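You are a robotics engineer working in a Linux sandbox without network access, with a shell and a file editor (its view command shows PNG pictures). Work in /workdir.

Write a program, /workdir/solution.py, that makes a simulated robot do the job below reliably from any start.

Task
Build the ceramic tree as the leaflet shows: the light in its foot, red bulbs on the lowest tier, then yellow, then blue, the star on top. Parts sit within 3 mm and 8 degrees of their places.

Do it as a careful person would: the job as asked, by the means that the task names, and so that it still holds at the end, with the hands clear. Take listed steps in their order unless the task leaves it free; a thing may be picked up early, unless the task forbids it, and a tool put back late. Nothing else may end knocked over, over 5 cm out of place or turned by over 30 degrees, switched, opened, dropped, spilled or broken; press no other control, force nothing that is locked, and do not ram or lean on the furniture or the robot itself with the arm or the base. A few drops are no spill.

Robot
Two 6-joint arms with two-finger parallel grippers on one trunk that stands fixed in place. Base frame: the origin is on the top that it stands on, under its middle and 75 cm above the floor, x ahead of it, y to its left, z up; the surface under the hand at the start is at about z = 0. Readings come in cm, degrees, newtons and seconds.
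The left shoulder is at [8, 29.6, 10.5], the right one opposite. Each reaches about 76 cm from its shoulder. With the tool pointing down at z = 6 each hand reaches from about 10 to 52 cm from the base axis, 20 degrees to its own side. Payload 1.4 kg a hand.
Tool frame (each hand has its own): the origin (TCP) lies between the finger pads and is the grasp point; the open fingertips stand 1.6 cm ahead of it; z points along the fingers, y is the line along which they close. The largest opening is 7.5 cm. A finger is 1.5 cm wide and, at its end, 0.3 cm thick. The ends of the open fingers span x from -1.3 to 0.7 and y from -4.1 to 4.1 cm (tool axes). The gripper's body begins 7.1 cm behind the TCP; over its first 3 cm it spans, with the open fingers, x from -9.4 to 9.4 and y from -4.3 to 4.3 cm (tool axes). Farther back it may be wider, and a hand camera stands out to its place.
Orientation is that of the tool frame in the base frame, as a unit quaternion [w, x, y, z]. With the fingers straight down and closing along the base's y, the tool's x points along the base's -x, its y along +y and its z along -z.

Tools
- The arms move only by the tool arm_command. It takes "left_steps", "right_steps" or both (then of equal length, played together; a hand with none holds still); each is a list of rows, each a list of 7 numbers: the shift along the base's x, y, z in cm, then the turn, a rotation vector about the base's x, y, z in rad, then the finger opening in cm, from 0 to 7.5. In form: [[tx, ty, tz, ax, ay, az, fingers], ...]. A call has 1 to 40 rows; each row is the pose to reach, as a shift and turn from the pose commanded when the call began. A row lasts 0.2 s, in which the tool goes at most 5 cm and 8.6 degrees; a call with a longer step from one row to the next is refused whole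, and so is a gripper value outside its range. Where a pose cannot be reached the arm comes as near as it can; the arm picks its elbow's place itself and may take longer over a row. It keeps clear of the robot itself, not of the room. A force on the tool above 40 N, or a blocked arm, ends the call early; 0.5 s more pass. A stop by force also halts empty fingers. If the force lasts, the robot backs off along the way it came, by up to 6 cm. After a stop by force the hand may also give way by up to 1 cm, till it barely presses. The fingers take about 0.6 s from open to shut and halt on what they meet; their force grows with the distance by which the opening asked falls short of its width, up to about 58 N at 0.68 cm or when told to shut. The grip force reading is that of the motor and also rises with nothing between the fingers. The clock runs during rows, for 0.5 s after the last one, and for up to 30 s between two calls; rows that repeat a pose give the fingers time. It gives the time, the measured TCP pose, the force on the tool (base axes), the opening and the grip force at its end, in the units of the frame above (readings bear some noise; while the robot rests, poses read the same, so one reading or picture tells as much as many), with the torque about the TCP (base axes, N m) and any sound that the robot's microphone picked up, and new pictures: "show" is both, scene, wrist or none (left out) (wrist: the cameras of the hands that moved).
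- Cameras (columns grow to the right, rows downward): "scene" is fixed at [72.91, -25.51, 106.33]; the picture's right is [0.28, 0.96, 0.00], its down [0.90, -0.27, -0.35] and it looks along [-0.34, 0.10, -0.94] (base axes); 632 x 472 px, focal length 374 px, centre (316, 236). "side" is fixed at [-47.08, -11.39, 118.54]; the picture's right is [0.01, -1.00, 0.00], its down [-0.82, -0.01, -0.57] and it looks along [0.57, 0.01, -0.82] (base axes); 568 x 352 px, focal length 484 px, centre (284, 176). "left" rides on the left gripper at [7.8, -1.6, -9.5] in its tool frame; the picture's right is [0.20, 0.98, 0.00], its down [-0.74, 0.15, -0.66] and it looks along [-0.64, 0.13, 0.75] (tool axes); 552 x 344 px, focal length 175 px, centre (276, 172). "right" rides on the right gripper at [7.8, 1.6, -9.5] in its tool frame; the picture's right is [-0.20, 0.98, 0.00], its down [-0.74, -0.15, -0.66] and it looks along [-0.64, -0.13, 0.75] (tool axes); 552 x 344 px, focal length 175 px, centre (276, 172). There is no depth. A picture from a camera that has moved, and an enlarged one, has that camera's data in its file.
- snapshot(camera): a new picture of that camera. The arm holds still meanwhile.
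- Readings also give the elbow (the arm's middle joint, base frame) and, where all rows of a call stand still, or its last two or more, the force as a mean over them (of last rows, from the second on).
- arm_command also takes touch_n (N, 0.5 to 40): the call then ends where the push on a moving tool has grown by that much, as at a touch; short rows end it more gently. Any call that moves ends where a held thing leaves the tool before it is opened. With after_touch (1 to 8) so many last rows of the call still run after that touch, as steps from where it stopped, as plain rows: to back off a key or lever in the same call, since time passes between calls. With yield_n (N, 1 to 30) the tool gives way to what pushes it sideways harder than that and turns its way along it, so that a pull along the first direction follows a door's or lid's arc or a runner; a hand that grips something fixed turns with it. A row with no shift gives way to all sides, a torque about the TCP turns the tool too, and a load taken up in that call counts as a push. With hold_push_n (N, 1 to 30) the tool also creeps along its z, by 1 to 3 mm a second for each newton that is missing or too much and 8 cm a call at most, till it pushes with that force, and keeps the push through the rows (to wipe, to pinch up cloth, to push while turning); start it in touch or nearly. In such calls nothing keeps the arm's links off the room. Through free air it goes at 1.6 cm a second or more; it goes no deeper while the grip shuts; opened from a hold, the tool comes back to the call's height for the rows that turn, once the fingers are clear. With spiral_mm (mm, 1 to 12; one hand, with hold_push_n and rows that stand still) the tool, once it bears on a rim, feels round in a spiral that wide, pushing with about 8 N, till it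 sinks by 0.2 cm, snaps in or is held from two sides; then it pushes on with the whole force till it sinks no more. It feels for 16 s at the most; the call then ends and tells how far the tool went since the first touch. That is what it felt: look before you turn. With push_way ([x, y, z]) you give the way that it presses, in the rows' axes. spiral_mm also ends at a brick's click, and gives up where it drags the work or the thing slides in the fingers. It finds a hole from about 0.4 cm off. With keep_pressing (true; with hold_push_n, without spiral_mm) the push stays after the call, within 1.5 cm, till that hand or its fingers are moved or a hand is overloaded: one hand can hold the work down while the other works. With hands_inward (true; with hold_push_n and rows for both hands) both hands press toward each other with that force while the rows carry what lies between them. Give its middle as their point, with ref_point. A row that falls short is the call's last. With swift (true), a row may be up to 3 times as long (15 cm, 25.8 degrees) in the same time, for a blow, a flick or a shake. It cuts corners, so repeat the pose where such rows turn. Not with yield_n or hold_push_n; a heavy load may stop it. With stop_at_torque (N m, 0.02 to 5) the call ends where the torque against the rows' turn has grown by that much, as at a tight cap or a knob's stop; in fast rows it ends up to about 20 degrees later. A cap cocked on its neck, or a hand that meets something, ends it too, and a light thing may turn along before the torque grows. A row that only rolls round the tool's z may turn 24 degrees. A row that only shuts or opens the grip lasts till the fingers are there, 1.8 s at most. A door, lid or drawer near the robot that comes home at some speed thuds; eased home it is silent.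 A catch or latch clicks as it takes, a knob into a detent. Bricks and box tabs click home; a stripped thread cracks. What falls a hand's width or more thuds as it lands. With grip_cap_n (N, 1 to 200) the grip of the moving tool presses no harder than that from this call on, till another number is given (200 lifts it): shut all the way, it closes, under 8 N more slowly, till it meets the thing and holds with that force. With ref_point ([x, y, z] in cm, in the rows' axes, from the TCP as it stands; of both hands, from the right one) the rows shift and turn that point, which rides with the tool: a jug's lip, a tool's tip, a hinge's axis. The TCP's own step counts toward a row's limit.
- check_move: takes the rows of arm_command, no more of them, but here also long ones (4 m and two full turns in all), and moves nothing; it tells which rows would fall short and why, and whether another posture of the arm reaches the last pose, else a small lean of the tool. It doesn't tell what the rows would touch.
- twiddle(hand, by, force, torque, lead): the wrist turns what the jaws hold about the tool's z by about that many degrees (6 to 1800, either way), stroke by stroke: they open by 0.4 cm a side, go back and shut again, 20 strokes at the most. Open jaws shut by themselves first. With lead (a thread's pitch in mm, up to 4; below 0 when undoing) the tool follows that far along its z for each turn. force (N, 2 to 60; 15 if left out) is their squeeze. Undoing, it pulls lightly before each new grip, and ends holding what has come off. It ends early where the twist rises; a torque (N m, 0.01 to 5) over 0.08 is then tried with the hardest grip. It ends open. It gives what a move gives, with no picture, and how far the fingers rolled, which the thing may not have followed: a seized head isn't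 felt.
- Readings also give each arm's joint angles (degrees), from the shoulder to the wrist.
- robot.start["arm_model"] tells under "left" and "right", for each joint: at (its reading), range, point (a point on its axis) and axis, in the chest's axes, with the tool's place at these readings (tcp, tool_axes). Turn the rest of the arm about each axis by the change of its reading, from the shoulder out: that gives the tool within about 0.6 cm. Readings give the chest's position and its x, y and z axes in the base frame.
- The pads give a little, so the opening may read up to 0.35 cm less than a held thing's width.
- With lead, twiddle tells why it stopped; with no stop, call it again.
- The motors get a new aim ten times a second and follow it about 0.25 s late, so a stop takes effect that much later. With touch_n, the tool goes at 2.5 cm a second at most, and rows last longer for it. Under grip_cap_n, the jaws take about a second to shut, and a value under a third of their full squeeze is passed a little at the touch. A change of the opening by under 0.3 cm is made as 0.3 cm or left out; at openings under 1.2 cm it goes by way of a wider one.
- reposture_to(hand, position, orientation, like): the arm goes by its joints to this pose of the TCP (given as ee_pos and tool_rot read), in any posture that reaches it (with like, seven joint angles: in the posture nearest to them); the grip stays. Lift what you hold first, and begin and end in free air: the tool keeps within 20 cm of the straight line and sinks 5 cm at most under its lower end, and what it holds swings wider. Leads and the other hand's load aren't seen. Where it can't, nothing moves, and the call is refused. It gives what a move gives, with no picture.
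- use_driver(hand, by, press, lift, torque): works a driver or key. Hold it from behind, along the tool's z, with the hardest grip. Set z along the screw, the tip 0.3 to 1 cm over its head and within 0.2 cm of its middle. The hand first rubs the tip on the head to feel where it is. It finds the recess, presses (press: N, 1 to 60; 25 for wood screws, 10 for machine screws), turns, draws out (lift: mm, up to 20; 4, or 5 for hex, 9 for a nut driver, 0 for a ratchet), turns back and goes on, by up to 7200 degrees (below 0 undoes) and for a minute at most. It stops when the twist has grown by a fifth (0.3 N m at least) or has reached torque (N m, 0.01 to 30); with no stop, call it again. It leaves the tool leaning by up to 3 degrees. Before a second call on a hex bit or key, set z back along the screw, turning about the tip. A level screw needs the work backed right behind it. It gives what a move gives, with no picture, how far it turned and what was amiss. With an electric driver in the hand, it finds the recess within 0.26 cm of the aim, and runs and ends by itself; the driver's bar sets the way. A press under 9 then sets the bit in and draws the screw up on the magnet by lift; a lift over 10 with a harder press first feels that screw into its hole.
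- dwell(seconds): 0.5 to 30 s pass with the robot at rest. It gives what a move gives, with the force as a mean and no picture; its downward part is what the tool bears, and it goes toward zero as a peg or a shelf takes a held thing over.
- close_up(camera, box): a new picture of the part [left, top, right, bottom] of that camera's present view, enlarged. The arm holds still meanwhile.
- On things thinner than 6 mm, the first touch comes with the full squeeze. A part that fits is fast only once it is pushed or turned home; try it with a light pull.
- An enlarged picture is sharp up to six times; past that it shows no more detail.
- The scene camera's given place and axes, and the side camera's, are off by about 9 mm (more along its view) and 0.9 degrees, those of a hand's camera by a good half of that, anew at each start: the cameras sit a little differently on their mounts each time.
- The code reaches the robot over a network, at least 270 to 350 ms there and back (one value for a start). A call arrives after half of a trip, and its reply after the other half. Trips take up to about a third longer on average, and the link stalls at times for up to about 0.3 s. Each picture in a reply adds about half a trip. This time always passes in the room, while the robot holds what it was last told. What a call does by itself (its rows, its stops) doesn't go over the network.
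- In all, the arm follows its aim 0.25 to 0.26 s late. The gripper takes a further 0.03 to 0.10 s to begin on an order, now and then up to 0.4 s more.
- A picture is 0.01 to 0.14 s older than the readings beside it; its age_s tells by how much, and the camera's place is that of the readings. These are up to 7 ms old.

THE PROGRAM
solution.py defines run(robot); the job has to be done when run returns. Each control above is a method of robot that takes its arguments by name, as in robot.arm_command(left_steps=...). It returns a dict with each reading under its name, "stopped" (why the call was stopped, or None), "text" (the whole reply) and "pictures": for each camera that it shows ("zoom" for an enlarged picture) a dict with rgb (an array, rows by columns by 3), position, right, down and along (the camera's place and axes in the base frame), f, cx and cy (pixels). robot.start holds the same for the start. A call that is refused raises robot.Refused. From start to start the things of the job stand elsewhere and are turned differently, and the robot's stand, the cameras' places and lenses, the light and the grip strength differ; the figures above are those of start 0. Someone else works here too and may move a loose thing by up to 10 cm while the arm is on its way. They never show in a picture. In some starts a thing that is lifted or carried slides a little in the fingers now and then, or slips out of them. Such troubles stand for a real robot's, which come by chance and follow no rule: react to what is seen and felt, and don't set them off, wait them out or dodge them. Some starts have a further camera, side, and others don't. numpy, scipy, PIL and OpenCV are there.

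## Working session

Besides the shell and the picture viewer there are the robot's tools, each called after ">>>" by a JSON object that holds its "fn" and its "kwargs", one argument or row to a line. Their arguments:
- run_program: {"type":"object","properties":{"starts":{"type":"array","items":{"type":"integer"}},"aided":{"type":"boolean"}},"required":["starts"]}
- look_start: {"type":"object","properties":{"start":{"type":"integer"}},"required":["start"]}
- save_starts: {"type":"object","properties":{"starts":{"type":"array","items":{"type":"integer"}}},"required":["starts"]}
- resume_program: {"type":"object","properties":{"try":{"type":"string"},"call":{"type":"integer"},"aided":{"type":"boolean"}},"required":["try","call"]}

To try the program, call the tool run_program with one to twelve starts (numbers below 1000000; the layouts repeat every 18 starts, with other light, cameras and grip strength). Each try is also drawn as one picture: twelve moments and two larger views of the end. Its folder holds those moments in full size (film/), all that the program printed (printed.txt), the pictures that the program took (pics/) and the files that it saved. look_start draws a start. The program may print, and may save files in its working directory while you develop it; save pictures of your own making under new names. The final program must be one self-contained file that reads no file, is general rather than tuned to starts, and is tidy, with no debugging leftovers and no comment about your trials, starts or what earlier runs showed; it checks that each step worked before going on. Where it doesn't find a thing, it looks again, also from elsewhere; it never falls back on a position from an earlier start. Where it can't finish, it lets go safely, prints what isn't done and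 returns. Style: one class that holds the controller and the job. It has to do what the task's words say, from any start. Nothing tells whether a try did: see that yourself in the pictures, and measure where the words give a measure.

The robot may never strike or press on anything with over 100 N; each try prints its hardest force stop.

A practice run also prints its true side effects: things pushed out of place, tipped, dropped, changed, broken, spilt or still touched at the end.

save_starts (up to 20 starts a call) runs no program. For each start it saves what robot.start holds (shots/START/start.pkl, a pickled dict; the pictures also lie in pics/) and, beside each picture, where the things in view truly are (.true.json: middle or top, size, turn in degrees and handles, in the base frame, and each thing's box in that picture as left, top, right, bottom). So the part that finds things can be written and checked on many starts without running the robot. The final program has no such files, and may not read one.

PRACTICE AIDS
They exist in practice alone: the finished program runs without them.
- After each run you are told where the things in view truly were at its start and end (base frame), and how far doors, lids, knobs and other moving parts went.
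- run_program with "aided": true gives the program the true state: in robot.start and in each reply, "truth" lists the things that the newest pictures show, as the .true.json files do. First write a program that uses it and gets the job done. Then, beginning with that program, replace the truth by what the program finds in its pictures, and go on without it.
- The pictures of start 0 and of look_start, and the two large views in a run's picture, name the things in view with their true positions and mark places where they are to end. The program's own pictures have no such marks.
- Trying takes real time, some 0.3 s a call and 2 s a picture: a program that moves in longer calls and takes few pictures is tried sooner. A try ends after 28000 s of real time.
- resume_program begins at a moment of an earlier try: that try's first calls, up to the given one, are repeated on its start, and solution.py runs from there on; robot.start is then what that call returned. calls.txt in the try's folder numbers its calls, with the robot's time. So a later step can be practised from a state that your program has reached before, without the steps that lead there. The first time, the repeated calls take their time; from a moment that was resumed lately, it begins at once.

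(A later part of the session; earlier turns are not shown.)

```bash
cd /workdir; cat dev/p5_motion.py dev/p6_job.py; cat dev/ck.py
```

```text
    # ------------------------------------------------------------ moving

    def send(self, arm, rows, **options):
        """Plays rows of commanded joint angles."""
        rows = np.vstack([spaced(arm.mount, np.array([arm.command, rows[0]]), 1.2, 6.5 * DEG)[1:-1], rows])
        for chunk in np.array_split(rows, 1 + (len(rows) - 1) // 24):
            start, poses = tool_pose(arm.mount, arm.command), tool_pose(arm.mount, chunk)
            turns = Rotation.from_matrix(poses[:, :3, :3] @ start[:3, :3].T).as_rotvec()
            steps = np.c_[poses[:, :3, 3] - start[:3, 3], turns, np.full(len(chunk), arm.opening)]
            reply = self.robot.arm_command(**{arm.name + '_steps': steps.tolist()}, **options)
            self.read(arm, reply)
            short = 'out of reach' in reply['text'] and length(arm.told[:3, 3] - poses[-1, :3, 3]) > 0.7
            arm.command = chunk[-1]
            if short or reply['stopped']:
                arm.command, arm.sag, arm.lead = arm.reading, np.zeros(6), 0.0
            if short:
                arm.barred.append(rows[-1])
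                raise RuntimeError(f'the {arm.name} arm falls short')
            if reply['stopped']:
                raise RuntimeError(f"the {arm.name} arm was stopped: {reply['stopped']}")
            if self.has_lost(arm):
                raise RuntimeError(f'the {arm.held.kind} has slipped out')

    @staticmethod
    def has_lost(arm):
        return arm.held is not None and arm.width < 0.5 * arm.held.model.width

    @staticmethod
    def burden(arm):
        return arm.held.model.weight if arm.held else 0.0

    def follow(self, arm, path, free=True, **options):
        """Drives an arm through rows of true joint angles, leading each joint for its friction and the load.

        What a move through free air falls short by is allowed for in the moves that follow.
        """
        aims = path + arm.reading - arm.joints
        busy = np.ptp(aims, axis=0) > 0.05 * DEG
        ways = np.sign(np.diff(aims, axis=0))
        rows = np.where(busy, aims + JOINT_LAG * np.vstack([ways[0], ways]), arm.command - arm.lead)
        leads = give(arm.base, path, self.burden(arm))
        arm.lead = leads[-1]
        self.send(arm, rows + leads, **options)
        miss = (arm.reading - aims[-1]) * busy * free
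        allowance = miss * (0.9 - 0.4 / (1 + (miss / (0.2 * DEG)) ** 2))
        before, after = tool_pose(arm.mount, np.array([arm.command, arm.command + allowance]))
        arm.command = arm.command + allowance
        arm.sag = arm.sag + np.r_[twist_of(inverse(before) @ after)[:3], after[:3, 3] - before[:3, 3]]

    def line(self, arm, goal, step):
        """Rows of true joint angles that take the tool straight to a pose."""
        twist = twist_of(inverse(arm.pose) @ goal)
        path = solve_joints(arm.base, np.array([arm.pose @ motion(twist * share) for share in np.arange(7) / 6]))
        if joint_margin(path[-1] - arm.errors[:6]) < -0.5 * DEG:
            raise RuntimeError(f"a pose is out of the {arm.name} arm's reach")
        return spaced(arm.base, path, step, 6.5 * DEG)

    def slide(self, arm, goal, step=1.2, free=True):
        self.follow(arm, self.line(arm, goal, step), free)

    def alight(self, arm, goal):
        """Comes down on a pose with every joint on the move, so that friction acts alike each time."""
        end, above = solve_joints(arm.base, np.array([goal, shift(z=0.8) @ goal]))
        back = np.where(above - end > 1e-6, 1, -1) * np.clip(abs(above - end), 1.3 * JOINT_LAG, 4 * DEG)
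        lead_in = self.line(arm, tool_pose(arm.base, end + 0.95 * back), 1.2)
        self.follow(arm, np.vstack([lead_in, end + np.outer((1, 0.66, 0.33, 0), back)]))

    def highest(self, arm, pose, height):
        """A pose raised by up to that height, as far as the arm can follow."""
        poses = shift(z=np.linspace(0, height, 13)) @ pose
        reached = joint_margin(solve_joints(arm.base, poses) - arm.errors[:6]) > DEG
        return poses[np.cumprod(reached[1:]).sum()]

    def lift(self, arm, height):
        self.slide(arm, self.highest(arm, arm.pose, height))

    def grip(self, arm, force):
        arm.opening, arm.sag = 0.0, np.zeros(6)
        self.send(arm, arm.command[None], grip_cap_n=force)

    @staticmethod
    def relax(arm):
        """Stops allowing for what the moves have fallen short by, once the cause of that is gone."""
        told = shift(*-arm.sag[3:]) @ tool_pose(arm.mount, arm.command) @ motion(-arm.sag * (1, 1, 1, 0, 0, 0))
        arm.command, arm.sag = solve_joints(arm.mount, told), np.zeros(6)

    def release(self, arm, opening):
        """Opens the fingers and takes the strain off the joints, so that the hand stays where it is."""
        if arm.held:
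            self.relax(arm)
        arm.opening, arm.held, arm.lead = min(opening, 7.5), None, 0.0
        self.send(arm, arm.reading[None])

    def clearances(self, arm, joints, opening, load=None):
        """For each row of joint angles the gap to the table, to the robot and to each thing, up to 4 cm."""
        frames = links(arm.base, joints)
        balls = hand_balls(opening, arm.camera.pose[:3, 3])
        if load:
            filling = part_balls(load.model)
            balls = np.vstack([balls, np.c_[apply(load.pose, filling[:, :3]), filling[:, 3]]])
        hand, limbs = apply(frames[:, 6], balls[:, :3]), limb_balls(frames)
        centres, radii = np.concatenate([hand, limbs], 1), np.r_[balls[:, 3], np.full(limbs.shape[1], 5.5)]
        other = self.arms[arm is self.arms[0]]
        parked = links(other.base, other.rest)
        obstacles = [(self.world(thing), thing.solids) for thing in self.things if thing is not arm.held]
        obstacles += [(np.eye(4), KEEP_OUT), (parked[0], PLINTH), *zip(parked, LIMBS), (parked[6], other.solids)]
        return np.array([(centres[..., 2] - radii).min(1)]
                        + [gaps(hand, balls[:, 3] + 2.2 - 1.4 * k, frames[:, k], LIMBS[k], 4) for k in (0, 1)]
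                        + [gaps(centres, radii, pose, solids, 4) for pose, solids in obstacles])

    def strain(self, arm, poses, opening, focus=None, rise=0.0, room=0.0, weight=0.0, load=None):
        """What tool poses cost: much near joint limits and things or with the focus hidden, endless if impossible."""
        joints = solve_joints(arm.base, np.stack([poses, shift(z=rise) @ poses]))
        readings = joints - arm.errors[:6]
        leeway = np.minimum(readings - JOINT_RANGE[0], JOINT_RANGE[1] - readings).min(0)
        lenses = apply(poses, [arm.camera.pose[:3, 3]])[..., 0, :]
        possible = (leeway.min(-1) > 1.5 * DEG) & (lenses[..., 2] > 1)
        bent = abs(give(arm.base, joints[0], weight)).max(-1) / MOST_GIVE
        possible &= bent < 0.9
        for barred in arm.barred:
            possible &= (abs(readings - barred).max(-1) > 12 * DEG).all(0)
        cost = np.full(possible.shape, np.inf)
        if possible.any():
            gap = np.minimum(self.clearances(arm, joints[0][possible], opening, load) - room, 3)
            cost[possible] = ((8 * DEG / leeway[possible]).sum(1) + 1.5 * (1 - poses[possible][:, 2, 2] ** 2)
                              + 4 * bent[possible] ** 2
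                              + np.where(gap > 0.03, 0.6 / (abs(gap) + 0.1) - 0.6 / 3.1, np.inf).sum(0))
            if focus is not None:
                scene = [(self.world(thing), thing.solids) for thing in self.things if thing is not arm.held]
                for point in focus + 0.7 * turn(2, TURNS[::8])[:, :3, 0]:
                    rays = lenses[possible] - point
                    cost[possible] += 3 * (cast(point, rays, scene + [(np.eye(4), STAND)])[0] < length(rays))
        return cost

    def travel(self, arm, goal, opening=None):
        """Takes the tool to a pose by the shortest free route, with the other arm parked."""
        self.park(self.arms[arm is self.arms[0]])
        self.route(arm, solve_joints(arm.base, goal), opening)

    def route(self, arm, goal, opening=None):
        """Drives an arm to some joint angles by the shortest free path; where none is roomy, a tighter one will do."""
        opening = arm.opening if opening is None else opening
        width = arm.width if arm.held else max(opening, arm.width)
        ends = np.array([arm.joints, goal])
        at_ends = self.clearances(arm, ends, width, arm.held)
        ample = np.r_[7.0, 1.0, 1.0, np.full(len(at_ends) - 3, min(3.5, 2.0 + self.doubt(None, arm)))][:, None]
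        for share, detours in ((1.0, 0), (0.6, 4), (0.3, 8)):
            for path in self.paths(arm, ends, detours):
                joints = spaced(arm.base, path, 1.5, 7 * DEG)
                gained = 0.25 * share * np.arange(len(joints))
                needed = np.minimum(share * ample, np.minimum(at_ends[:, :1] + gained, at_ends[:, 1:] + gained[::-1]))
                bearable = abs(give(arm.base, joints, self.burden(arm))).max() < MOST_GIVE * (1.25 - 0.25 * share)
                if bearable and (self.clearances(arm, joints, width, arm.held) > needed - 0.4).all():
                    arm.opening = opening
                    if arm.held:
                        self.loosen(arm.held, slack(arm.held.model, 0.7, 0.02))
                    return self.follow(arm, spaced(arm.base, path, 2.6 if arm.held else 3.6, 6.5 * DEG))
        raise RuntimeError(f'the {arm.name} arm has no free route')

    def paths(self, arm, ends, detours):
        """Paths between two postures by way of raised ones and of so many chance ones, the shortest first."""
        lifts = np.array([(0, 0, 0, 0, 0, 0), (0, -7, 0, 0, 0, 0), (0, -15, -3, 0, 0, 0), (0, -30, -5, 0, 0, 0),
                          (0, -5, -6, 11, 0, 0), (0, -10, -12, 22, 0, 0)])
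        lifts = np.vstack([lifts, lifts[2] + self.dice.normal(size=(detours, 6)) * (12, 8, 12, 12, 12, 20)]) * DEG
        folded = np.array([0, -20, 95, 60, 0, 0]) * DEG
        limits = JOINT_RANGE + arm.errors[:6] + [[DEG], [-DEG]]
        vias = [np.clip([*(end + lifts), folded + end * (1, 0, 0, 0, 0, 1)], *limits) for end in ends]
        paths = [np.array([ends[0], first, second, ends[1]]) for first in vias[0] for second in vias[1]]
        return sorted(paths, key=lambda path: length(np.diff(path, axis=0) * (3, 3, 2, 1, 1, 1)).sum())

    def park(self, arm):
        """Raises a hand out of the other's way."""
        if abs(arm.joints - arm.rest).max() > 10 * DEG:
            self.route(arm, arm.rest)

    def choose_rest(self, arm):
        swings = np.arange(-40, 41, 10) * DEG
        postures = np.outer(swings, np.eye(6)[0]) + np.array([0, -25, 75, 65, 0, 0]) * DEG
        room = np.minimum(self.clearances(arm, postures, 7.5)[3:].min(0), 3.9)
        arm.rest = postures[(room + 0.5 * swings * np.sign(arm.base[1, 3])).argmax()]

    def viewpoints(self, arm, target, distances):
        """Tool poses from which the hand's camera has a point in the free half of its view, with their costs."""
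        camera = arm.camera
        ray = camera.pose[:3, :3] @ unproject(camera.picture, (camera.picture['cx'], 0.55 * camera.picture['cy']))
        ahead = camera.pose[:3, 3] + np.outer(distances, ray / length(ray))
        attitudes = attitude(TURNS[:, None], np.arange(0, 51, 12.5) * DEG).reshape(-1, 1, 4, 4)
        poses = (shift(*target) @ attitudes @ shift(*-ahead.T)).reshape(-1, 4, 4)
        cost = self.strain(arm, poses, 7.5, target, room=2.5) + 0.08 * np.tile(distances, len(attitudes))
        return poses, np.where(poses[:, 2, 3] > 10, cost, np.inf)

    # ------------------------------------------------------------ exploring

    def explore(self):
        """Finds the leaflet and the parts, and learns the errors of both arms."""
        for camera in self.cameras:
            if camera.parent is None and self.one('leaflet') is None:
                self.find_leaflet(SimpleNamespace(camera=camera, picture=camera.picture, planes={}))
        for arm, swing in itertools.product(self.arms[::-1], (0, 35, -35)):
            if self.one('leaflet') is None:
                self.route(arm, np.array([swing, -20, 90, 65, 0, 0]) * DEG)
                self.find_leaflet(self.shoot(arm.camera))
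        for arm in self.arms:
            self.choose_rest(arm)
            self.park(arm)
        for view in self.survey():
            self.study(view)
        for arm in self.arms:
            self.attempt(self.calibrate, arm)
        self.search(*KIT)

    def calibrate(self, arm):
        """Looks at the big things near an arm from several sides, and at its own fingers."""
        marks = [thing for thing in self.things if thing.model.colour in ('green', 'white')]
        marks.sort(key=lambda thing: abs(length(thing.pose[:3, 3] - arm.base[:3, 3]) - 35) - 4 * thing.model.radius)
        headings = []
        for mark, opening in zip(marks[:2] * 3, (7.5, 4.5, 2.0)):
            if self.visit(self.top_of(mark), (24, 32, 42), headings, [arm], opening):
                self.locate(self.shoot(arm.camera, np.array(arm.camera.picture['rgb'].shape[1::-1]) / 2, 3.0), arm)
                self.look(arm, [])

    def top_of(self, thing):
        """A point just above a thing."""
        corners = self.outline_points(thing)
        return np.r_[(corners.min(0) + corners.max(0))[:2] / 2, corners[:, 2].max() + 0.2]

    def outline_points(self, thing):
        return apply(self.world(thing), thing.model.corners)

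    def visit(self, point, distances, headings=None, arms=None, opening=None):
        """Brings the camera with the best view to a point, from a heading not yet in the list; gives its arm."""
        headings, options = [] if headings is None else headings, []
        for arm in arms or [arm for arm in self.arms if arm.held is None]:
            poses, cost = self.viewpoints(arm, point, distances)
            cost += sum(2 + 2 * np.cos(yaw_of(poses) - heading) for heading in headings)
            options.append((cost.min(), arm, poses[cost.argmin()]))
        cost, arm, pose = min(options, key=lambda option: option[0])
        if not np.isfinite(cost):
            return None
        headings.append(yaw_of(pose))
        self.travel(arm, pose, opening)
        return arm

    def inspect(self, thing):
        """Looks closely at a thing, from another side too if need be.

        True where it is there, False where it plainly isn't, None where its place stays hidden.
        """
        headings, verdict = [], None
        for _ in range(2):
            arm = self.visit(self.top_of(thing), (20, 26, 34), headings)
            if arm and self.look(arm, [thing], self.outline_points(thing), 3):
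                return True
            if arm and self.in_sight(SimpleNamespace(camera=arm.camera, picture=arm.camera.picture),
                                     self.outline_points(thing), 0, [thing]).mean() > 0.5:
                verdict = False
        return verdict

    def square_up(self, foot):
        """Looks down on the foot, from one side after another, till it is known how it is turned."""
        headings = []
        while self.relation(None, foot)[2][2, 2] > (4 * DEG) ** 2 and len(headings) < 4:
            arm = self.visit(self.top_of(foot), (20, 26, 34), headings)
            if arm is None:
                return
            if not self.look(arm, [foot]):
                self.refind(foot)
                raise RuntimeError('the foot is not where it was')
            self.look(arm, [foot], self.outline_points(foot), 0)

    def loose(self, kind):
        return [thing for thing in self.things if thing.kind == kind and thing.seat is None]

    def views(self):
        """Ever more laborious pictures: from where the hands are, from the fixed cameras, then from all around."""
        for arm in self.arms:
            if abs(arm.joints - arm.rest).max() > 10 * DEG:
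                yield self.shoot(arm.camera)
                self.park(arm)
        spots = GROUND[self.on_table(GROUND, 2)]
        worth = np.exp(-length(spots[:, None, :2] - np.array(self.places)).min(1) / 8)
        worth *= 1 + 4 * np.exp(-length(spots[:, :2] - self.last_loss) / 12)
        seen = np.zeros(len(spots), bool)
        for view in self.survey():
            seen |= self.in_sight(view, spots, 3)
            yield view
        worth[seen] *= 0.25
        for _ in range(16):
            target = spots[(worth * ((length(spots[:, None] - spots) < 14) @ worth)).argmax()]
            worth[length(spots - target) < 7] *= 0.1
            arm = self.visit(target, (26, 34, 44))
            if arm:
                view = self.shoot(arm.camera)
                worth[self.in_sight(view, spots, 3) & (length(spots - arm.pose[:3, 3]) < 28)] *= 0.1
                yield view

    def search(self, *kinds):
        """Looks the table over until loose parts of these kinds show, as many of each as are named."""
        views = self.views()
        while missing := [kind for kind in kinds if len(self.loose(kind)) < kinds.count(kind)]:
            view = next(views, None)
            if view is None:
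                raise LookupError(f'no {missing[0]} is to be seen')
            self.study(view)
import sys; sys.path[:0]=['/workdir/dev','/workdir']
from harness import *
import ov,glob
def ck(run,n=None):
    d=ov.rundir(run); cks=sorted(int(f.split('_')[-1][:-4]) for f in glob.glob(d+'/ck_*.pkl')); n=max(c for c in cks if n is None or c<=n)
    D=Dev.__new__(Dev); D.f=open(os.devnull,'w'); D.t0=time.time(); D.recs=[]; D.robot=SimpleNamespace(n=n,Refused=Exception); D.restore(d+'/ck_%d.pkl'%n); os.chdir('/workdir/tmp'); return D
def names(D,arm): return ['table','own0','own1']+[t.kind for t in D.things if t is not arm.held]+['keepout','plinth','o0','o1','o2','o3','ohand']
```

```bash
cd /workdir; cat dev/p3_filter.py
```

```text
# ---------------------------------------------------------------- the builder

SLOTS = 56
LEG = 6.0
HANDY_REACH = 62.0
PATIENCE = 36
ANYWHERE = 40.0
TILTS = np.arange(-135, 136, 7.5) * DEG
JOINT_OFFSET = np.array([1.2, 1.5, 1.5, 3.0, 1.5, 3.0]) * DEG
JOINT_PLAY, DRIFT = 0.12 * DEG, 0.06 * DEG
BASE_LEAN, BASE_OFFSET = turn(1, -0.8 * DEG), (0.3 * DEG, 0.5 * DEG, 0.0, 0.6, 0.6, 0.3)
GROUND = np.array([(x, y, 1.0) for x in range(-8, 86, 4) for y in range(-72, 73, 4)])


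def spread_of(tilt, yaw, across, along):
    """The covariance of a twist from deviations in degrees and cm, about and along x, y and z."""
    return np.diag([tilt * DEG, tilt * DEG, yaw * DEG, across, across, along]) ** 2


def slack(part, tilt, slide):
    """The covariance of a part that may have pivoted and slid between the fingers."""
    carry = adjoint(shift(z=part.grip + 0.4))
    return carry @ spread_of(tilt, tilt / 2 if part.period else 0.1, slide, slide) @ carry.T


def cheapest(legs):
    return min((leg for leg in legs if leg and np.isfinite(leg.cost)), key=lambda leg: leg.cost, default=None)


def picture_pose(picture):
    pose = shift(*picture['position'])
    pose[:3, :3] = Rotation.from_matrix(np.c_[picture['right'], picture['down'], picture['along']]).as_matrix()
    return pose


def reading_pose(reply, name):
    pose = shift(*reply[name + '_ee_pos'])
    pose[:3, :3] = Rotation.from_quat(np.roll(reply[name + '_tool_rot'], -1)).as_matrix()
    return pose


class TreeBuilder:
    """Keeps an estimate of the scene, steers the arms by it and does the job.

    A step that goes wrong raises RuntimeError; the job then recovers and plans anew.
    """

    def __init__(self, robot):
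        self.robot = robot
        self.spread = np.zeros((6 * SLOTS, 6 * SLOTS))
        self.arms, self.cameras, self.things = [], [], []
        self.dice = np.random.default_rng(0)
        self.places, self.last_loss, self.missed = [(6.0, -30.0), (6.0, 30.0)], (30.0, 0.0), None
        for name, side in (('left', 1), ('right', -1)):
            self.add_arm(name, side)
        for name, picture in robot.start['pictures'].items():
            arm = next((arm for arm in self.arms if arm.name == name), None)
            given = inverse(reading_pose(robot.start, name)) @ picture_pose(picture) if arm else picture_pose(picture)
            camera = self.add(self.cameras, given, spread_of(0.4, 0.4, 0.4, 0.8) * (1 if arm else 5), arm,
                              name=name, given=given.copy(), picture=picture, gains=white_balance(picture['rgb']))
            if arm:
                arm.camera = camera
                self.read_picture(arm, picture)

    # ------------------------------------------------------------ the estimate

    def add(self, group, pose, spread, parent=None, **traits):
        """Takes a body into the filter; its pose is told in its parent's frame."""
        taken = {body.slot + k for body in self.arms + self.cameras + self.things for k in range(body.own.shape[1])}
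        slot = min(set(range(6 * SLOTS)) - taken)
        body = SimpleNamespace(identity=object(), slot=slot, pose=pose, parent=parent, own=np.eye(6, len(spread)),
                               **traits)
        self.spread[self.span(body)] = self.spread[:, self.span(body)] = 0
        self.loosen(body, spread)
        group.append(body)
        return body

    def add_arm(self, name, side):
        """An arm's errors are lasting and passing ones of its joints, and those of its base's pose."""
        mount = shift(6.0, 30.0 * side)
        reading = solve_joints(mount, reading_pose(self.robot.start, name))
        spread = np.diag(np.r_[JOINT_OFFSET, [JOINT_PLAY] * 6, BASE_OFFSET] ** 2)
        arm = self.add(self.arms, None, spread, name=name, mount=mount, errors=np.zeros(18), reading=reading,
                       command=reading.copy(), rest=reading, sag=np.zeros(6), lead=0.0, barred=[], held=None,
                       opening=7.5, sums=np.eye(6, 7) * (0, 0, 0, 0.1, 0.1, 0.1, 0))
        self.read(arm, self.robot.start)

    def add_thing(self, kind, part, pose, spread):
        return self.add(self.things, pose, spread, kind=kind, model=part, solids=part.solids, seat=None, sightings=0,
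                        failures=0)

    def forget(self, thing):
        for guest in self.guests(thing):
            self.forget(guest)
        self.things.remove(thing)

    def lose(self, thing):
        """Forgets a part that has gone, but for the place from which to seek it."""
        self.last_loss = self.world(thing)[:2, 3]
        self.forget(thing)

    def guests(self, host):
        return [thing for thing in self.things if thing.parent is host]

    def root(self, thing):
        """The thing at the bottom of a stack."""
        return self.root(thing.parent) if thing.parent in self.things else thing

    def one(self, kind):
        """The best known thing of a kind, or None."""
        return max((thing for thing in self.things if thing.kind == kind), default=None,
                   key=lambda thing: (thing.seat is not None, len(self.guests(thing)), thing.sightings))

    @staticmethod
    def span(body):
        return slice(body.slot, body.slot + body.own.shape[1])

    def world(self, body):
        return np.eye(4) if body is None else self.world(body.parent) @ body.pose

    def rates(self, body):
        """How a body's pose, in its own frame, depends on the filter's errors."""
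        if body is None:
            return np.zeros((6, 6 * SLOTS))
        rates = adjoint(inverse(body.pose)) @ self.rates(body.parent)
        rates[:, self.span(body)] += body.own
        return rates

    def relation(self, frame, body):
        """A body's pose in another's frame, with its rates and its covariance."""
        pose = inverse(self.world(frame)) @ self.world(body)
        rates = self.rates(body) - adjoint(inverse(pose)) @ self.rates(frame)
        return pose, rates, rates @ self.spread @ rates.T

    def loosen(self, body, spread):
        self.spread[self.span(body), self.span(body)] += spread

    def nudge(self, body, twist):
        """Moves a body's estimate; its errors turn along with its frame."""
        step = motion(twist)
        body.pose = body.pose @ step
        back = np.kron(np.eye(2), step[:3, :3].T)
        self.spread[self.span(body)] = back @ self.spread[self.span(body)]
        self.spread[:, self.span(body)] = self.spread[:, self.span(body)] @ back.T

    def absorb(self, rates, spread, change, information):
        """The Kalman step, from the change that a picture has made to one relative pose."""
        cross = self.spread @ rates.T
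        step = cross @ np.linalg.solve(spread, change)
        self.spread -= cross @ np.linalg.solve(np.eye(6) + information @ spread, information) @ cross.T
        self.spread = (self.spread + self.spread.T) / 2
        for arm in self.arms:
            arm.errors += step[self.span(arm)]
            self.refresh(arm)
        for body in self.cameras + self.things:
            self.nudge(body, step[self.span(body)])

    def rehome(self, thing, parent, pose, kept, spread):
        """Hands a thing over to a new parent at a new pose; the kept projection of its error stays."""
        rates = kept @ self.relation(parent, thing)[1]
        self.spread[self.span(thing)] = rates @ self.spread
        self.spread[:, self.span(thing)] = self.spread @ rates.T
        thing.parent, thing.pose = parent, pose
        self.loosen(thing, spread)

    def take_over(self, arm, thing):
        """Makes a part that the fingers have closed on, and so centred, a part of the hand."""
        pose = self.relation(arm, thing)[0]
        pose[1, 3] -= apply(pose, [Z * thing.model.grip])[0, 1]
        self.rehome(thing, arm, pose, np.eye(6), slack(thing.model, 3, 0.07))
        arm.held = thing

    def hand_over(self, thing, host, seat):
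        """Takes a part that was let go of to be near its seat."""
        self.rehome(thing, host, seat, np.zeros((6, 6)), spread_of(3, 3 if thing.model.period else 0.1, 0.15, 0.3))

    def measure(self, frame, body, offset, noise):
        """Takes in that a body lies by a twist off its estimate in another's frame, true to within some noise."""
        _, rates, spread = self.relation(frame, body)
        self.absorb(rates, spread, spread @ np.linalg.solve(spread + noise, offset), np.linalg.inv(noise))

    def pin(self, thing, seat):
        """Counts on a part's being in its seat, within the play that it has there."""
        play = spread_of(2 if thing.model.pegged else 0.4, 3, 0.04 if thing.parent else 1.0, 0.03)
        self.measure(thing.parent, thing, twist_of(inverse(thing.pose) @ seat), play)

    def doubt(self, frame, body):
        """How well a body's place in another's frame is known, in cm."""
        return np.sqrt(np.trace(self.relation(frame, body)[2][3:, 3:]))

    def refresh(self, arm):
        arm.joints = arm.reading + arm.errors[:6] + arm.errors[6:12]
        arm.base = arm.mount @ BASE_LEAN @ motion(arm.errors[12:])
        arm.frames = links(arm.base, arm.joints)
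        arm.pose = arm.frames[6]
        axes = np.array([sign * frame[:3, axis] for frame, (axis, sign) in zip(arm.frames, JOINT_AXES)])
        screws = np.c_[axes, np.cross(arm.frames[:6, :3, 3], axes)].T
        arm.own = adjoint(inverse(arm.pose)) @ np.c_[screws, screws, adjoint(arm.base)]

    def track(self, arm, pose):
        """Takes in a reading of the tool; the farther a joint has moved, the less its error is known."""
        reading = solve_joints(arm.mount, pose)
        moved = abs(reading - arm.reading)
        kept = np.r_[np.ones(6), np.exp(-(moved + 0.2 * moved.max()) / (4 * DEG)), np.ones(6)]
        self.spread[self.span(arm)] *= kept[:, None]
        self.spread[:, self.span(arm)] *= kept
        self.loosen(arm, np.diag((1 - kept ** 2) * JOINT_PLAY ** 2 + (np.arange(18) < 6) * moved.max() * DRIFT ** 2))
        arm.reading, arm.errors = reading, arm.errors * kept
        self.refresh(arm)

    def read(self, arm, reply):
        arm.told, arm.width = reading_pose(reply, arm.name), reply[arm.name + '_grip_width']
        arm.solids, arm.push = fingers(max(arm.width, 0.0)) + GRIPPER, reply[arm.name + '_contact_force'][2]
        self.track(arm, arm.told)

    def read_picture(self, arm, picture):
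        """Takes in a hand camera's place, which is steadier than the tool's reading but off by a constant shift."""
        seen, rows = picture_pose(picture), np.c_[arm.told[:3, :3], np.eye(3)]
        arm.sums += rows.T @ np.c_[rows, seen[:3, 3] - arm.told[:3, 3]]
        arm.camera.given[:3, 3], arm.offset = np.linalg.solve(arm.sums[:, :6], arm.sums[:, 6]).reshape(2, 3)
        self.track(arm, shift(*-arm.offset) @ seen @ inverse(arm.camera.given))
```

```bash
cd /workdir; cat dev/p4_vision.py
```

```text
    # ------------------------------------------------------------ seeing

    def scene(self, frame=None, without=()):
        """All that may hide something, as (pose, solids) in a body's frame."""
        back = inverse(self.world(frame))
        scene = [(self.world(body), body.solids) for body in self.things + self.arms if body not in without]
        scene += [pair for arm in self.arms for pair in zip(arm.frames, LIMBS)] + [(np.eye(4), STAND)]
        return [(back @ pose, solids) for pose, solids in scene]

    def snap(self, camera, centre, zoom):
        if zoom < 1.1:
            return self.robot.snapshot(camera=camera.name)['pictures'][camera.name]
        size = np.array(camera.picture['rgb'].shape[1::-1])
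        half = size / zoom / 2
        centre = np.clip(centre, half, size - half)
        corners = [int(value) for value in np.r_[centre - half, centre + half].round()]
        return self.robot.close_up(camera=camera.name, box=corners)['pictures']['zoom']

    def shoot(self, camera, centre=None, zoom=1.0):
        """A new picture, enlarged about a pixel of the camera's whole view; a swaying arm is waited for."""
        arm, picture = camera.parent, self.snap(camera, centre, zoom)
        if arm:
            for _ in range(3):
                sway = twist_of(inverse(shift(*arm.offset) @ arm.told @ camera.given) @ picture_pose(picture))
                if length(sway[:3]) < 0.35 * DEG and length(sway[3:]) < 0.25:
                    break
                self.read(arm, self.robot.dwell(seconds=0.6))
                picture = self.snap(camera, centre, zoom)
            self.read_picture(arm, picture)
        return SimpleNamespace(camera=camera, picture=picture, planes={})

    def in_sight(self, view, points, border=0.0, without=()):
        """Which points of the world show in a picture, at least border cm from its edge."""
        local = apply(inverse(self.world(view.camera)), points)
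        room = border * view.picture['f'] / np.maximum(local[:, 2:], 1.0)
        free = cast(np.zeros(3), local, self.scene(view.camera, without))[0] > length(local)
        return free & (local[:, 2] > 1) & in_frame(view.picture, project(view.picture, local), room)

    def stray(self, view, thing):
        """How far a thing may lie to the side of the line of sight on which it is expected, in cm."""
        pose, _, spread = self.relation(view.camera, thing)
        ray = pose[:3, 3] @ pose[:3, :3] / length(pose[:3, 3])
        return np.sqrt(max(np.trace(spread[3:, 3:]) - ray @ spread[3:, 3:] @ ray, 0))

    def sights(self, view, body):
        """What a fit of a body needs: its expected pose with rates and covariance, its solids and the scene."""
        expected, rates, spread = self.relation(view.camera, body)
        distance = length(expected[:3, 3])
        ray = expected[:3, 3] @ expected[:3, :3] / distance
        size = view.picture['f'] / distance * (3.0 if body in self.arms else max(body.model.radius, 2.0))
        warp, blur = (np.hypot(0.003, 0.5 / size), 0.012) if view.camera.parent else (0.05, 0.1)
        spread = spread + spread_of(1.5 * warp / DEG, 0.25, blur, blur)
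        spread[3:, 3:] += (warp * distance) ** 2 * np.outer(ray, ray)
        sharp = view.picture['f'] / distance > 15
        solids = [piece for piece in body.solids if sharp or piece.paint != 'crease']
        return SimpleNamespace(expected=expected, rates=rates, spread=spread, solids=solids,
                               scene=self.scene(view.camera, [body]))

    def settle(self, view, body, sights, pose, enough=0.62):
        """Fits a body from a pose near the true one and lets the filter learn from it.

        True where the picture bears it out, False where it speaks against it, None where it can't tell.
        """
        fit = fit_outline(view.picture, pose, sights.expected, sights.spread, sights.solids, sights.scene)
        if fit is None:
            return None
        change = twist_of(inverse(sights.expected) @ fit.pose)
        if fit.share < 0.3 or change @ np.linalg.solve(sights.spread, change) > 40:
            return False
        if fit.share < enough:
            return None
        self.absorb(sights.rates, sights.spread, change, fit.information)
        return True

    def locate(self, view, body, enough=0.62):
        """Looks for a known body within its uncertainty; the answer is that of settle."""
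        sights, kind = self.sights(view, body), body.kind if body in self.things else 'hand'
        spread, turns = sights.spread, [0.0]
        if spread[2, 2] > (9 * DEG) ** 2 and kind not in ('foot', 'hand'):
            turns = np.arange(-45, 45, 11.25) * DEG
            turns = turns[(turns ** 2 < 7 * spread[2, 2]) & (abs(turns) <= body.model.period / 2 + DEG)]
            spread = spread - np.outer(spread[2], spread[2]) * (1 - (4 * DEG) ** 2 / spread[2, 2]) / spread[2, 2]
        tries = [(*sweep_outline(view.picture, sights.expected @ turn(2, angle), spread, sights.solids,
                                 sights.scene, view.planes), angle) for angle in turns]
        pose, _, angle = max(tries, key=lambda found: found[1] - 0.01 * abs(found[2]))
        if angle:
            self.nudge(self.root(body), angle * np.eye(6)[2])
            sights = self.sights(view, body)
        found = self.settle(view, body, sights, pose, enough)
        if angle and not found:
            self.nudge(self.root(body), -angle * np.eye(6)[2])
        if found and kind == 'foot' and view.camera.parent:
            self.read_square(view, body, sights.scene)
        if found is not False and kind.endswith('bulb') and self.world(body)[2, 2] < 0.5:
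            self.read_ends(view, body, pose, sights.scene)
        return found

    def read_ends(self, view, bulb, pose, scene):
        """Takes a lying bulb to point the other way where that fits better; from afar its ends look alike."""
        flip, spread, shares = shift(z=bulb.model.height) @ turn(0, np.pi), spread_of(2, 0.1, 0.1, 0.2), []
        for guess in (pose, pose @ flip):
            found, _ = sweep_outline(view.picture, guess, spread, bulb.solids, scene, view.planes)
            fit = fit_outline(view.picture, found, guess, spread, bulb.solids, scene)
            shares.append(fit.share if fit else np.nan)
        if shares[1] > max(0.8, shares[0] + 0.12):
            self.nudge(bulb, twist_of(flip))
            self.loosen(bulb, self.resting_spread(bulb, 0.2, 3) if bulb.parent is None else spread)

    def read_square(self, view, foot, scene):
        """Learns how the foot is turned, which only its spigot shows."""
        angle = square_turn(view.picture, self.relation(view.camera, foot)[0], scene)
        if angle is not None:
            if abs(angle) > 5 * DEG:
                self.loosen(foot, spread_of(0, 30, 0, 0))
            self.measure(view.camera, foot, angle * np.eye(6)[2], spread_of(90, 1.3, ANYWHERE, ANYWHERE))

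    def follow_up(self, view, thing):
        """Locates a thing that matters now, allowing that it may have been shifted or have slid.

        A tier's wavy outline meets fewer edges, and so does a part between the fingers; that is let pass
        where the thing is as expected.
        """
        root = self.root(thing)
        if root.parent:
            looser = [slack(root.model, 8 * size, 0.3 * size) for size in (1, 2.5)]
        else:
            looser = [self.resting_spread(root, 0.6, 2 if self.guests(root) else 12)]
        lenient = [(0, 0.45)] if thing.model.colour == 'green' or thing.parent in self.arms else []
        for extra, enough in [(0, 0.62), *((extra, 0.62) for extra in looser), *lenient]:
            before = self.spread.copy()
            self.loosen(root, extra)
            if self.locate(view, thing, enough):
                return True
            self.spread = before
        return False

    def study(self, view, targets=()):
        """Updates all that a picture shows, big things first; tells whether the targets were found."""
        found, back = [], inverse(self.world(view.camera))
        for thing in sorted(self.things, key=lambda thing: (thing not in targets, -thing.model.bulk)):
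            if thing in targets:
                found.append(self.follow_up(view, thing))
                thing.sightings += bool(found[-1])
            elif thing in self.things and thing.kind != 'leaflet':
                self.review(view, thing, apply(back @ self.world(thing), [Z * thing.model.height / 2])[0])
        self.discover(view)
        return all(found)

    def review(self, view, thing, middle):
        """Updates a bystander, or drops it where it plainly isn't any more."""
        size = thing.model.radius * view.picture['f'] / max(middle[2], 1.0)
        if middle[2] < 3 or size < 4 or not in_frame(view.picture, project(view.picture, middle), -size):
            return
        doubt = self.stray(view, thing)
        if doubt > 0.5 + thing.model.bulk:
            return
        found = self.locate(view, thing)
        thing.sightings += bool(found)
        if found is False and thing.parent is None and not self.guests(thing):
            axis = apply(self.world(thing), np.outer((0.2, 0.6, 1.0), Z) * thing.model.height)
            if self.in_sight(view, axis, thing.model.radius + doubt, [thing]).all():
                self.forget(thing)

    @staticmethod
    def resting_spread(thing, across, yaw=12):
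        """The doubt about a thing that rests somewhere, free to have moved across the table."""
        upright, leaning = abs(thing.pose[2, 2]) > 0.9, thing.pose[2, 3] > 0.3
        yaw = 0.1 if upright and not thing.model.period else yaw
        tilt = 5 if leaning else 0.15 if thing.model.radius > 1 else 1
        carry = adjoint(inverse(thing.pose) @ shift(*thing.pose[:3, 3]))
        return carry @ spread_of(tilt, yaw, across, 0.12 if leaning else 0.02) @ carry.T

    def on_table(self, points, margin=0.0):
        """Which points lie before the wall and within an arm's length."""
        near = self.reaches(points[:, :2]).min(0) < 85
        sheet = self.one('leaflet')
        if sheet is None:
            return near
        depth = apply(inverse(sheet.pose), points)[:, 0]
        return near & (depth < WALL - margin) & (depth > WALL - TABLE_DEPTH + margin)

    def discover(self, view):
        """Takes the coloured patches that nothing known accounts for as new things."""
        for colour, mask in colour_masks(view.picture['rgb'] * view.camera.gains).items():
            hulls = [hull for hull in blobs(mask) if in_frame(view.picture, hull, 2).all()]
            for hull in hulls:
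                eye = self.world(view.camera)
                pixels = (hull[::1 + len(hull) // 8] * 2 + middle_of(hull)) / 3
                rays = unproject(view.picture, pixels) @ eye[:3, :3].T
                if (rays[:, 2] > -0.15 * length(rays)).any():
                    continue
                ground = eye[:3, 3] - rays * eye[2, 3] / rays[:, 2:]
                if not self.on_table(ground).any():
                    continue
                depth, paint = cast(eye[:3, 3], rays, self.scene(without=[self.one('board')]))
                if np.mean(depth < length(ground - eye[:3, 3])) < 0.3:
                    self.recognise(view, colour, hull)
        if self.one('board') is None and self.one('star'):
            self.find_board(view, self.one('star'))

    def guesses(self, view, colour, hull):
        """The kinds, models and poses whose outline is most like a patch.

        The coarser the picture, the more it counts that most parts stand; one that is missed may have fallen.
        """
        eye, board = self.world(view.camera), self.one('board')
        ray = eye[:3, :3] @ unproject(view.picture, middle_of(hull))
        scale, guesses = view.picture['f'] * -ray[2] / eye[2, 3], []
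        for kind, part in [*MODELS.items(), *(pair for pair in FALLEN if pair[0] == self.missed)]:
            for rest in part.rests if part.colour == colour else ():
                middle = apply(rest, part.tinted).mean(0)
                pose = shift(*(eye[:3, 3] + ray * (middle[2] - eye[2, 3]) / ray[2] - middle)) @ rest
                boarded = board and self.covers(board, apply(pose, part.tinted).mean(0), 0)
                if part is MODELS['star'] and board and not boarded:
                    continue
                if part is not MODELS['star'] and boarded:
                    rise = BOARD_TOP - (PEG if part.pegged and rest[2, 2] > 0.9 else 0)
                    pose = shift(*(ray * rise / ray[2])) @ pose
                shadow = hull_of(project(view.picture, apply(inverse(eye) @ pose, part.tinted)))
                offset = unproject(view.picture, middle_of(shadow)) @ eye[:3, :3].T
                height = pose[2, 3] - rest[2, 3] + middle[2] - eye[2, 3]
                guesses.append(SimpleNamespace(kind=kind, model=part,
                                               pose=shift(*(ray / ray[2] - offset / offset[2]) * height) @ pose,
                                               score=likeness(hull, shadow) - 1.25 / scale * (rest[2, 2] < 0.5)))
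        guesses.sort(key=lambda guess: -guess.score)
        return [guess for guess in guesses[:6] if guess.score > max(0.5, guesses[0].score - 0.15)]

    def recognise(self, view, colour, hull):
        """Takes a patch for the likeliest thing, if the fit bears that out and the thing isn't known yet."""
        back, scene = inverse(self.world(view.camera)), self.scene(view.camera)
        guesses = self.guesses(view, colour, hull)
        if not guesses or len(self.things) > SLOTS - 14:
            return
        for guess in guesses:
            guess.solids = [piece for piece in guess.model.solids if piece.paint != 'crease']
            guess.found, score = sweep_outline(view.picture, back @ guess.pose, self.resting_spread(guess, 0.2),
                                               guess.solids, scene, view.planes)
            guess.score += score
        best = max(guesses, key=lambda guess: guess.score)
        for other in self.things:
            apart = length(self.world(other)[:3, 3] - best.pose[:3, 3])
            if other.kind == best.kind and apart < 1.0 + 3 * self.stray(view, other):
                return
        thing = self.add_thing(best.kind, best.model, best.pose, self.resting_spread(best, ANYWHERE))
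        sights = self.sights(view, thing)
        sights.solids = best.solids
        if not self.settle(view, thing, sights, best.found):
            return self.forget(thing)
        self.places.append(thing.pose[:2, 3])
        if thing.kind == 'foot':
            self.loosen(thing, spread_of(0, 30, 0, 0))

    def find_leaflet(self, view):
        """Tries each green patch as each of the leaflet's drawings, with the sheet turned every way."""
        eye, sheet = self.world(view.camera), MODELS['leaflet']
        masks = colour_masks(view.picture['rgb'] * view.camera.gains)
        rays = [eye[:3, :3] @ unproject(view.picture, middle_of(hull)) for hull in blobs(masks['green'])]
        poses = [shift(*(eye[:3, 3] + ray * (mark[2] - eye[2, 3]) / ray[2])) @ turn(2, np.arange(-120, 120, 3) * DEG)
                 @ shift(*-mark) for ray in rays if ray[2] < -0.1 for mark in sheet.green]
        poses = np.concatenate(poses + [shift(2 * TABLE_DEPTH)[None]])
        poses = poses[inverse(poses)[:, 0, 3] < -10]

        def share(mask, marks):
            pixels = project(view.picture, apply(inverse(eye) @ poses, marks))
            return (np.sqrt(sample(cv2.blur(np.float32(mask), (3, 3)), pixels)) * in_frame(view.picture, pixels)).mean(1)

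        pale = cv2.erode(np.uint8(masks['white'] | masks['green']), np.ones((3, 3)))
        score = (share(masks['green'], sheet.green) * share(masks['white'], sheet.white)
                 * (1 - share(pale, sheet.neither)) ** 0.5)
        best = poses[score.argmax()]
        rivals = (length(poses[:, :3, 3] - best[:3, 3]) > 6) | (abs(wrap(yaw_of(poses) - yaw_of(best))) > 15 * DEG)
        if score.max() > max(0.33, 1.4 * score[rivals].max(initial=0)):
            found, _ = sweep_outline(view.picture, inverse(eye) @ best, spread_of(1.5, 3, 1.5, 0.7), sheet.solids,
                                     self.scene(view.camera), view.planes)
            thing = self.add_thing('leaflet', sheet, best, spread_of(1.5, 12, ANYWHERE, 0.7))
            self.settle(view, thing, self.sights(view, thing), found)

    def find_board(self, view, star):
        """Seeks the pattern of holes that lies around the star."""
        board, best = MODELS['board'], (0.3, None)
        if star.parent or star.pose[2, 2] < 0.9:
            return
        back, scene = inverse(self.world(view.camera)), self.scene(view.camera)
        for angle in np.arange(-1, 2) * 10 * DEG:
            for side in (-QUARTER, QUARTER):
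                pose = shift(*star.pose[:2, 3]) @ turn(2, yaw_of(star.pose) + side + angle)
                found, score = sweep_outline(view.picture, back @ pose, spread_of(0.1, 3, 0.2, 0.05), board.solids,
                                             scene, view.planes)
                if score > best[0]:
                    best = score, found, pose
        if best[1] is not None:
            thing = self.add_thing('board', board, best[2], spread_of(0.1, 12, ANYWHERE, 0.05))
            if not self.settle(view, thing, self.sights(view, thing), best[1]):
                return self.forget(thing)
            for other in [other for other in self.things if other.kind.endswith('bulb') and other.parent is None]:
                if self.covers(thing, other.pose[:3, 3], 1):
                    self.forget(other)

    @staticmethod
    def covers(board, point, margin):
        """Whether a point lies over the board, or within a margin of it."""
        return gaps(np.array([[*point[:2], 1.0]]), np.zeros(1), board.pose, board.solids[:1], 2) <= margin

    def survey(self):
        """Pictures of the fixed cameras that cover the table, tile by tile."""
        for camera in [camera for camera in self.cameras if camera.parent is None]:
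            local = apply(inverse(camera.pose), GROUND[self.on_table(GROUND)])
            pixels = project(camera.picture, local)
            left = in_frame(camera.picture, pixels, 2) & (local[:, 2] > 0)
            zoom = np.clip(9 * np.median(local[:, 2]) / camera.picture['f'], 1.2, 4)
            half = np.array(camera.picture['rgb'].shape[1::-1]) / zoom / 2
            covers = (abs(pixels[:, None] - pixels) < 0.8 * half).all(-1)
            while left.sum() > 8:
                best = covers[:, left].sum(1).argmax()
                left &= ~covers[best]
                yield self.shoot(camera, pixels[best], zoom)

    def look(self, arm, targets, points=None, margin=1.0):
        """Studies a picture of the hand's camera, enlarged to hold some points (or the whole view)."""
        camera, centre, zoom = arm.camera, None, 1.0
        if points is not None:
            local = apply(inverse(self.world(camera)), points)
            pixels = project(camera.picture, local)
            room = margin * camera.picture['f'] / np.maximum(local[:, 2:], 3)
            low, high = (pixels - room).min(0), (pixels + room).max(0)
            centre, zoom = (low + high) / 2, min(4.0, *(camera.picture['rgb'].shape[1::-1] / (high - low)))
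        return self.study(self.shoot(camera, centre, zoom), targets)
```

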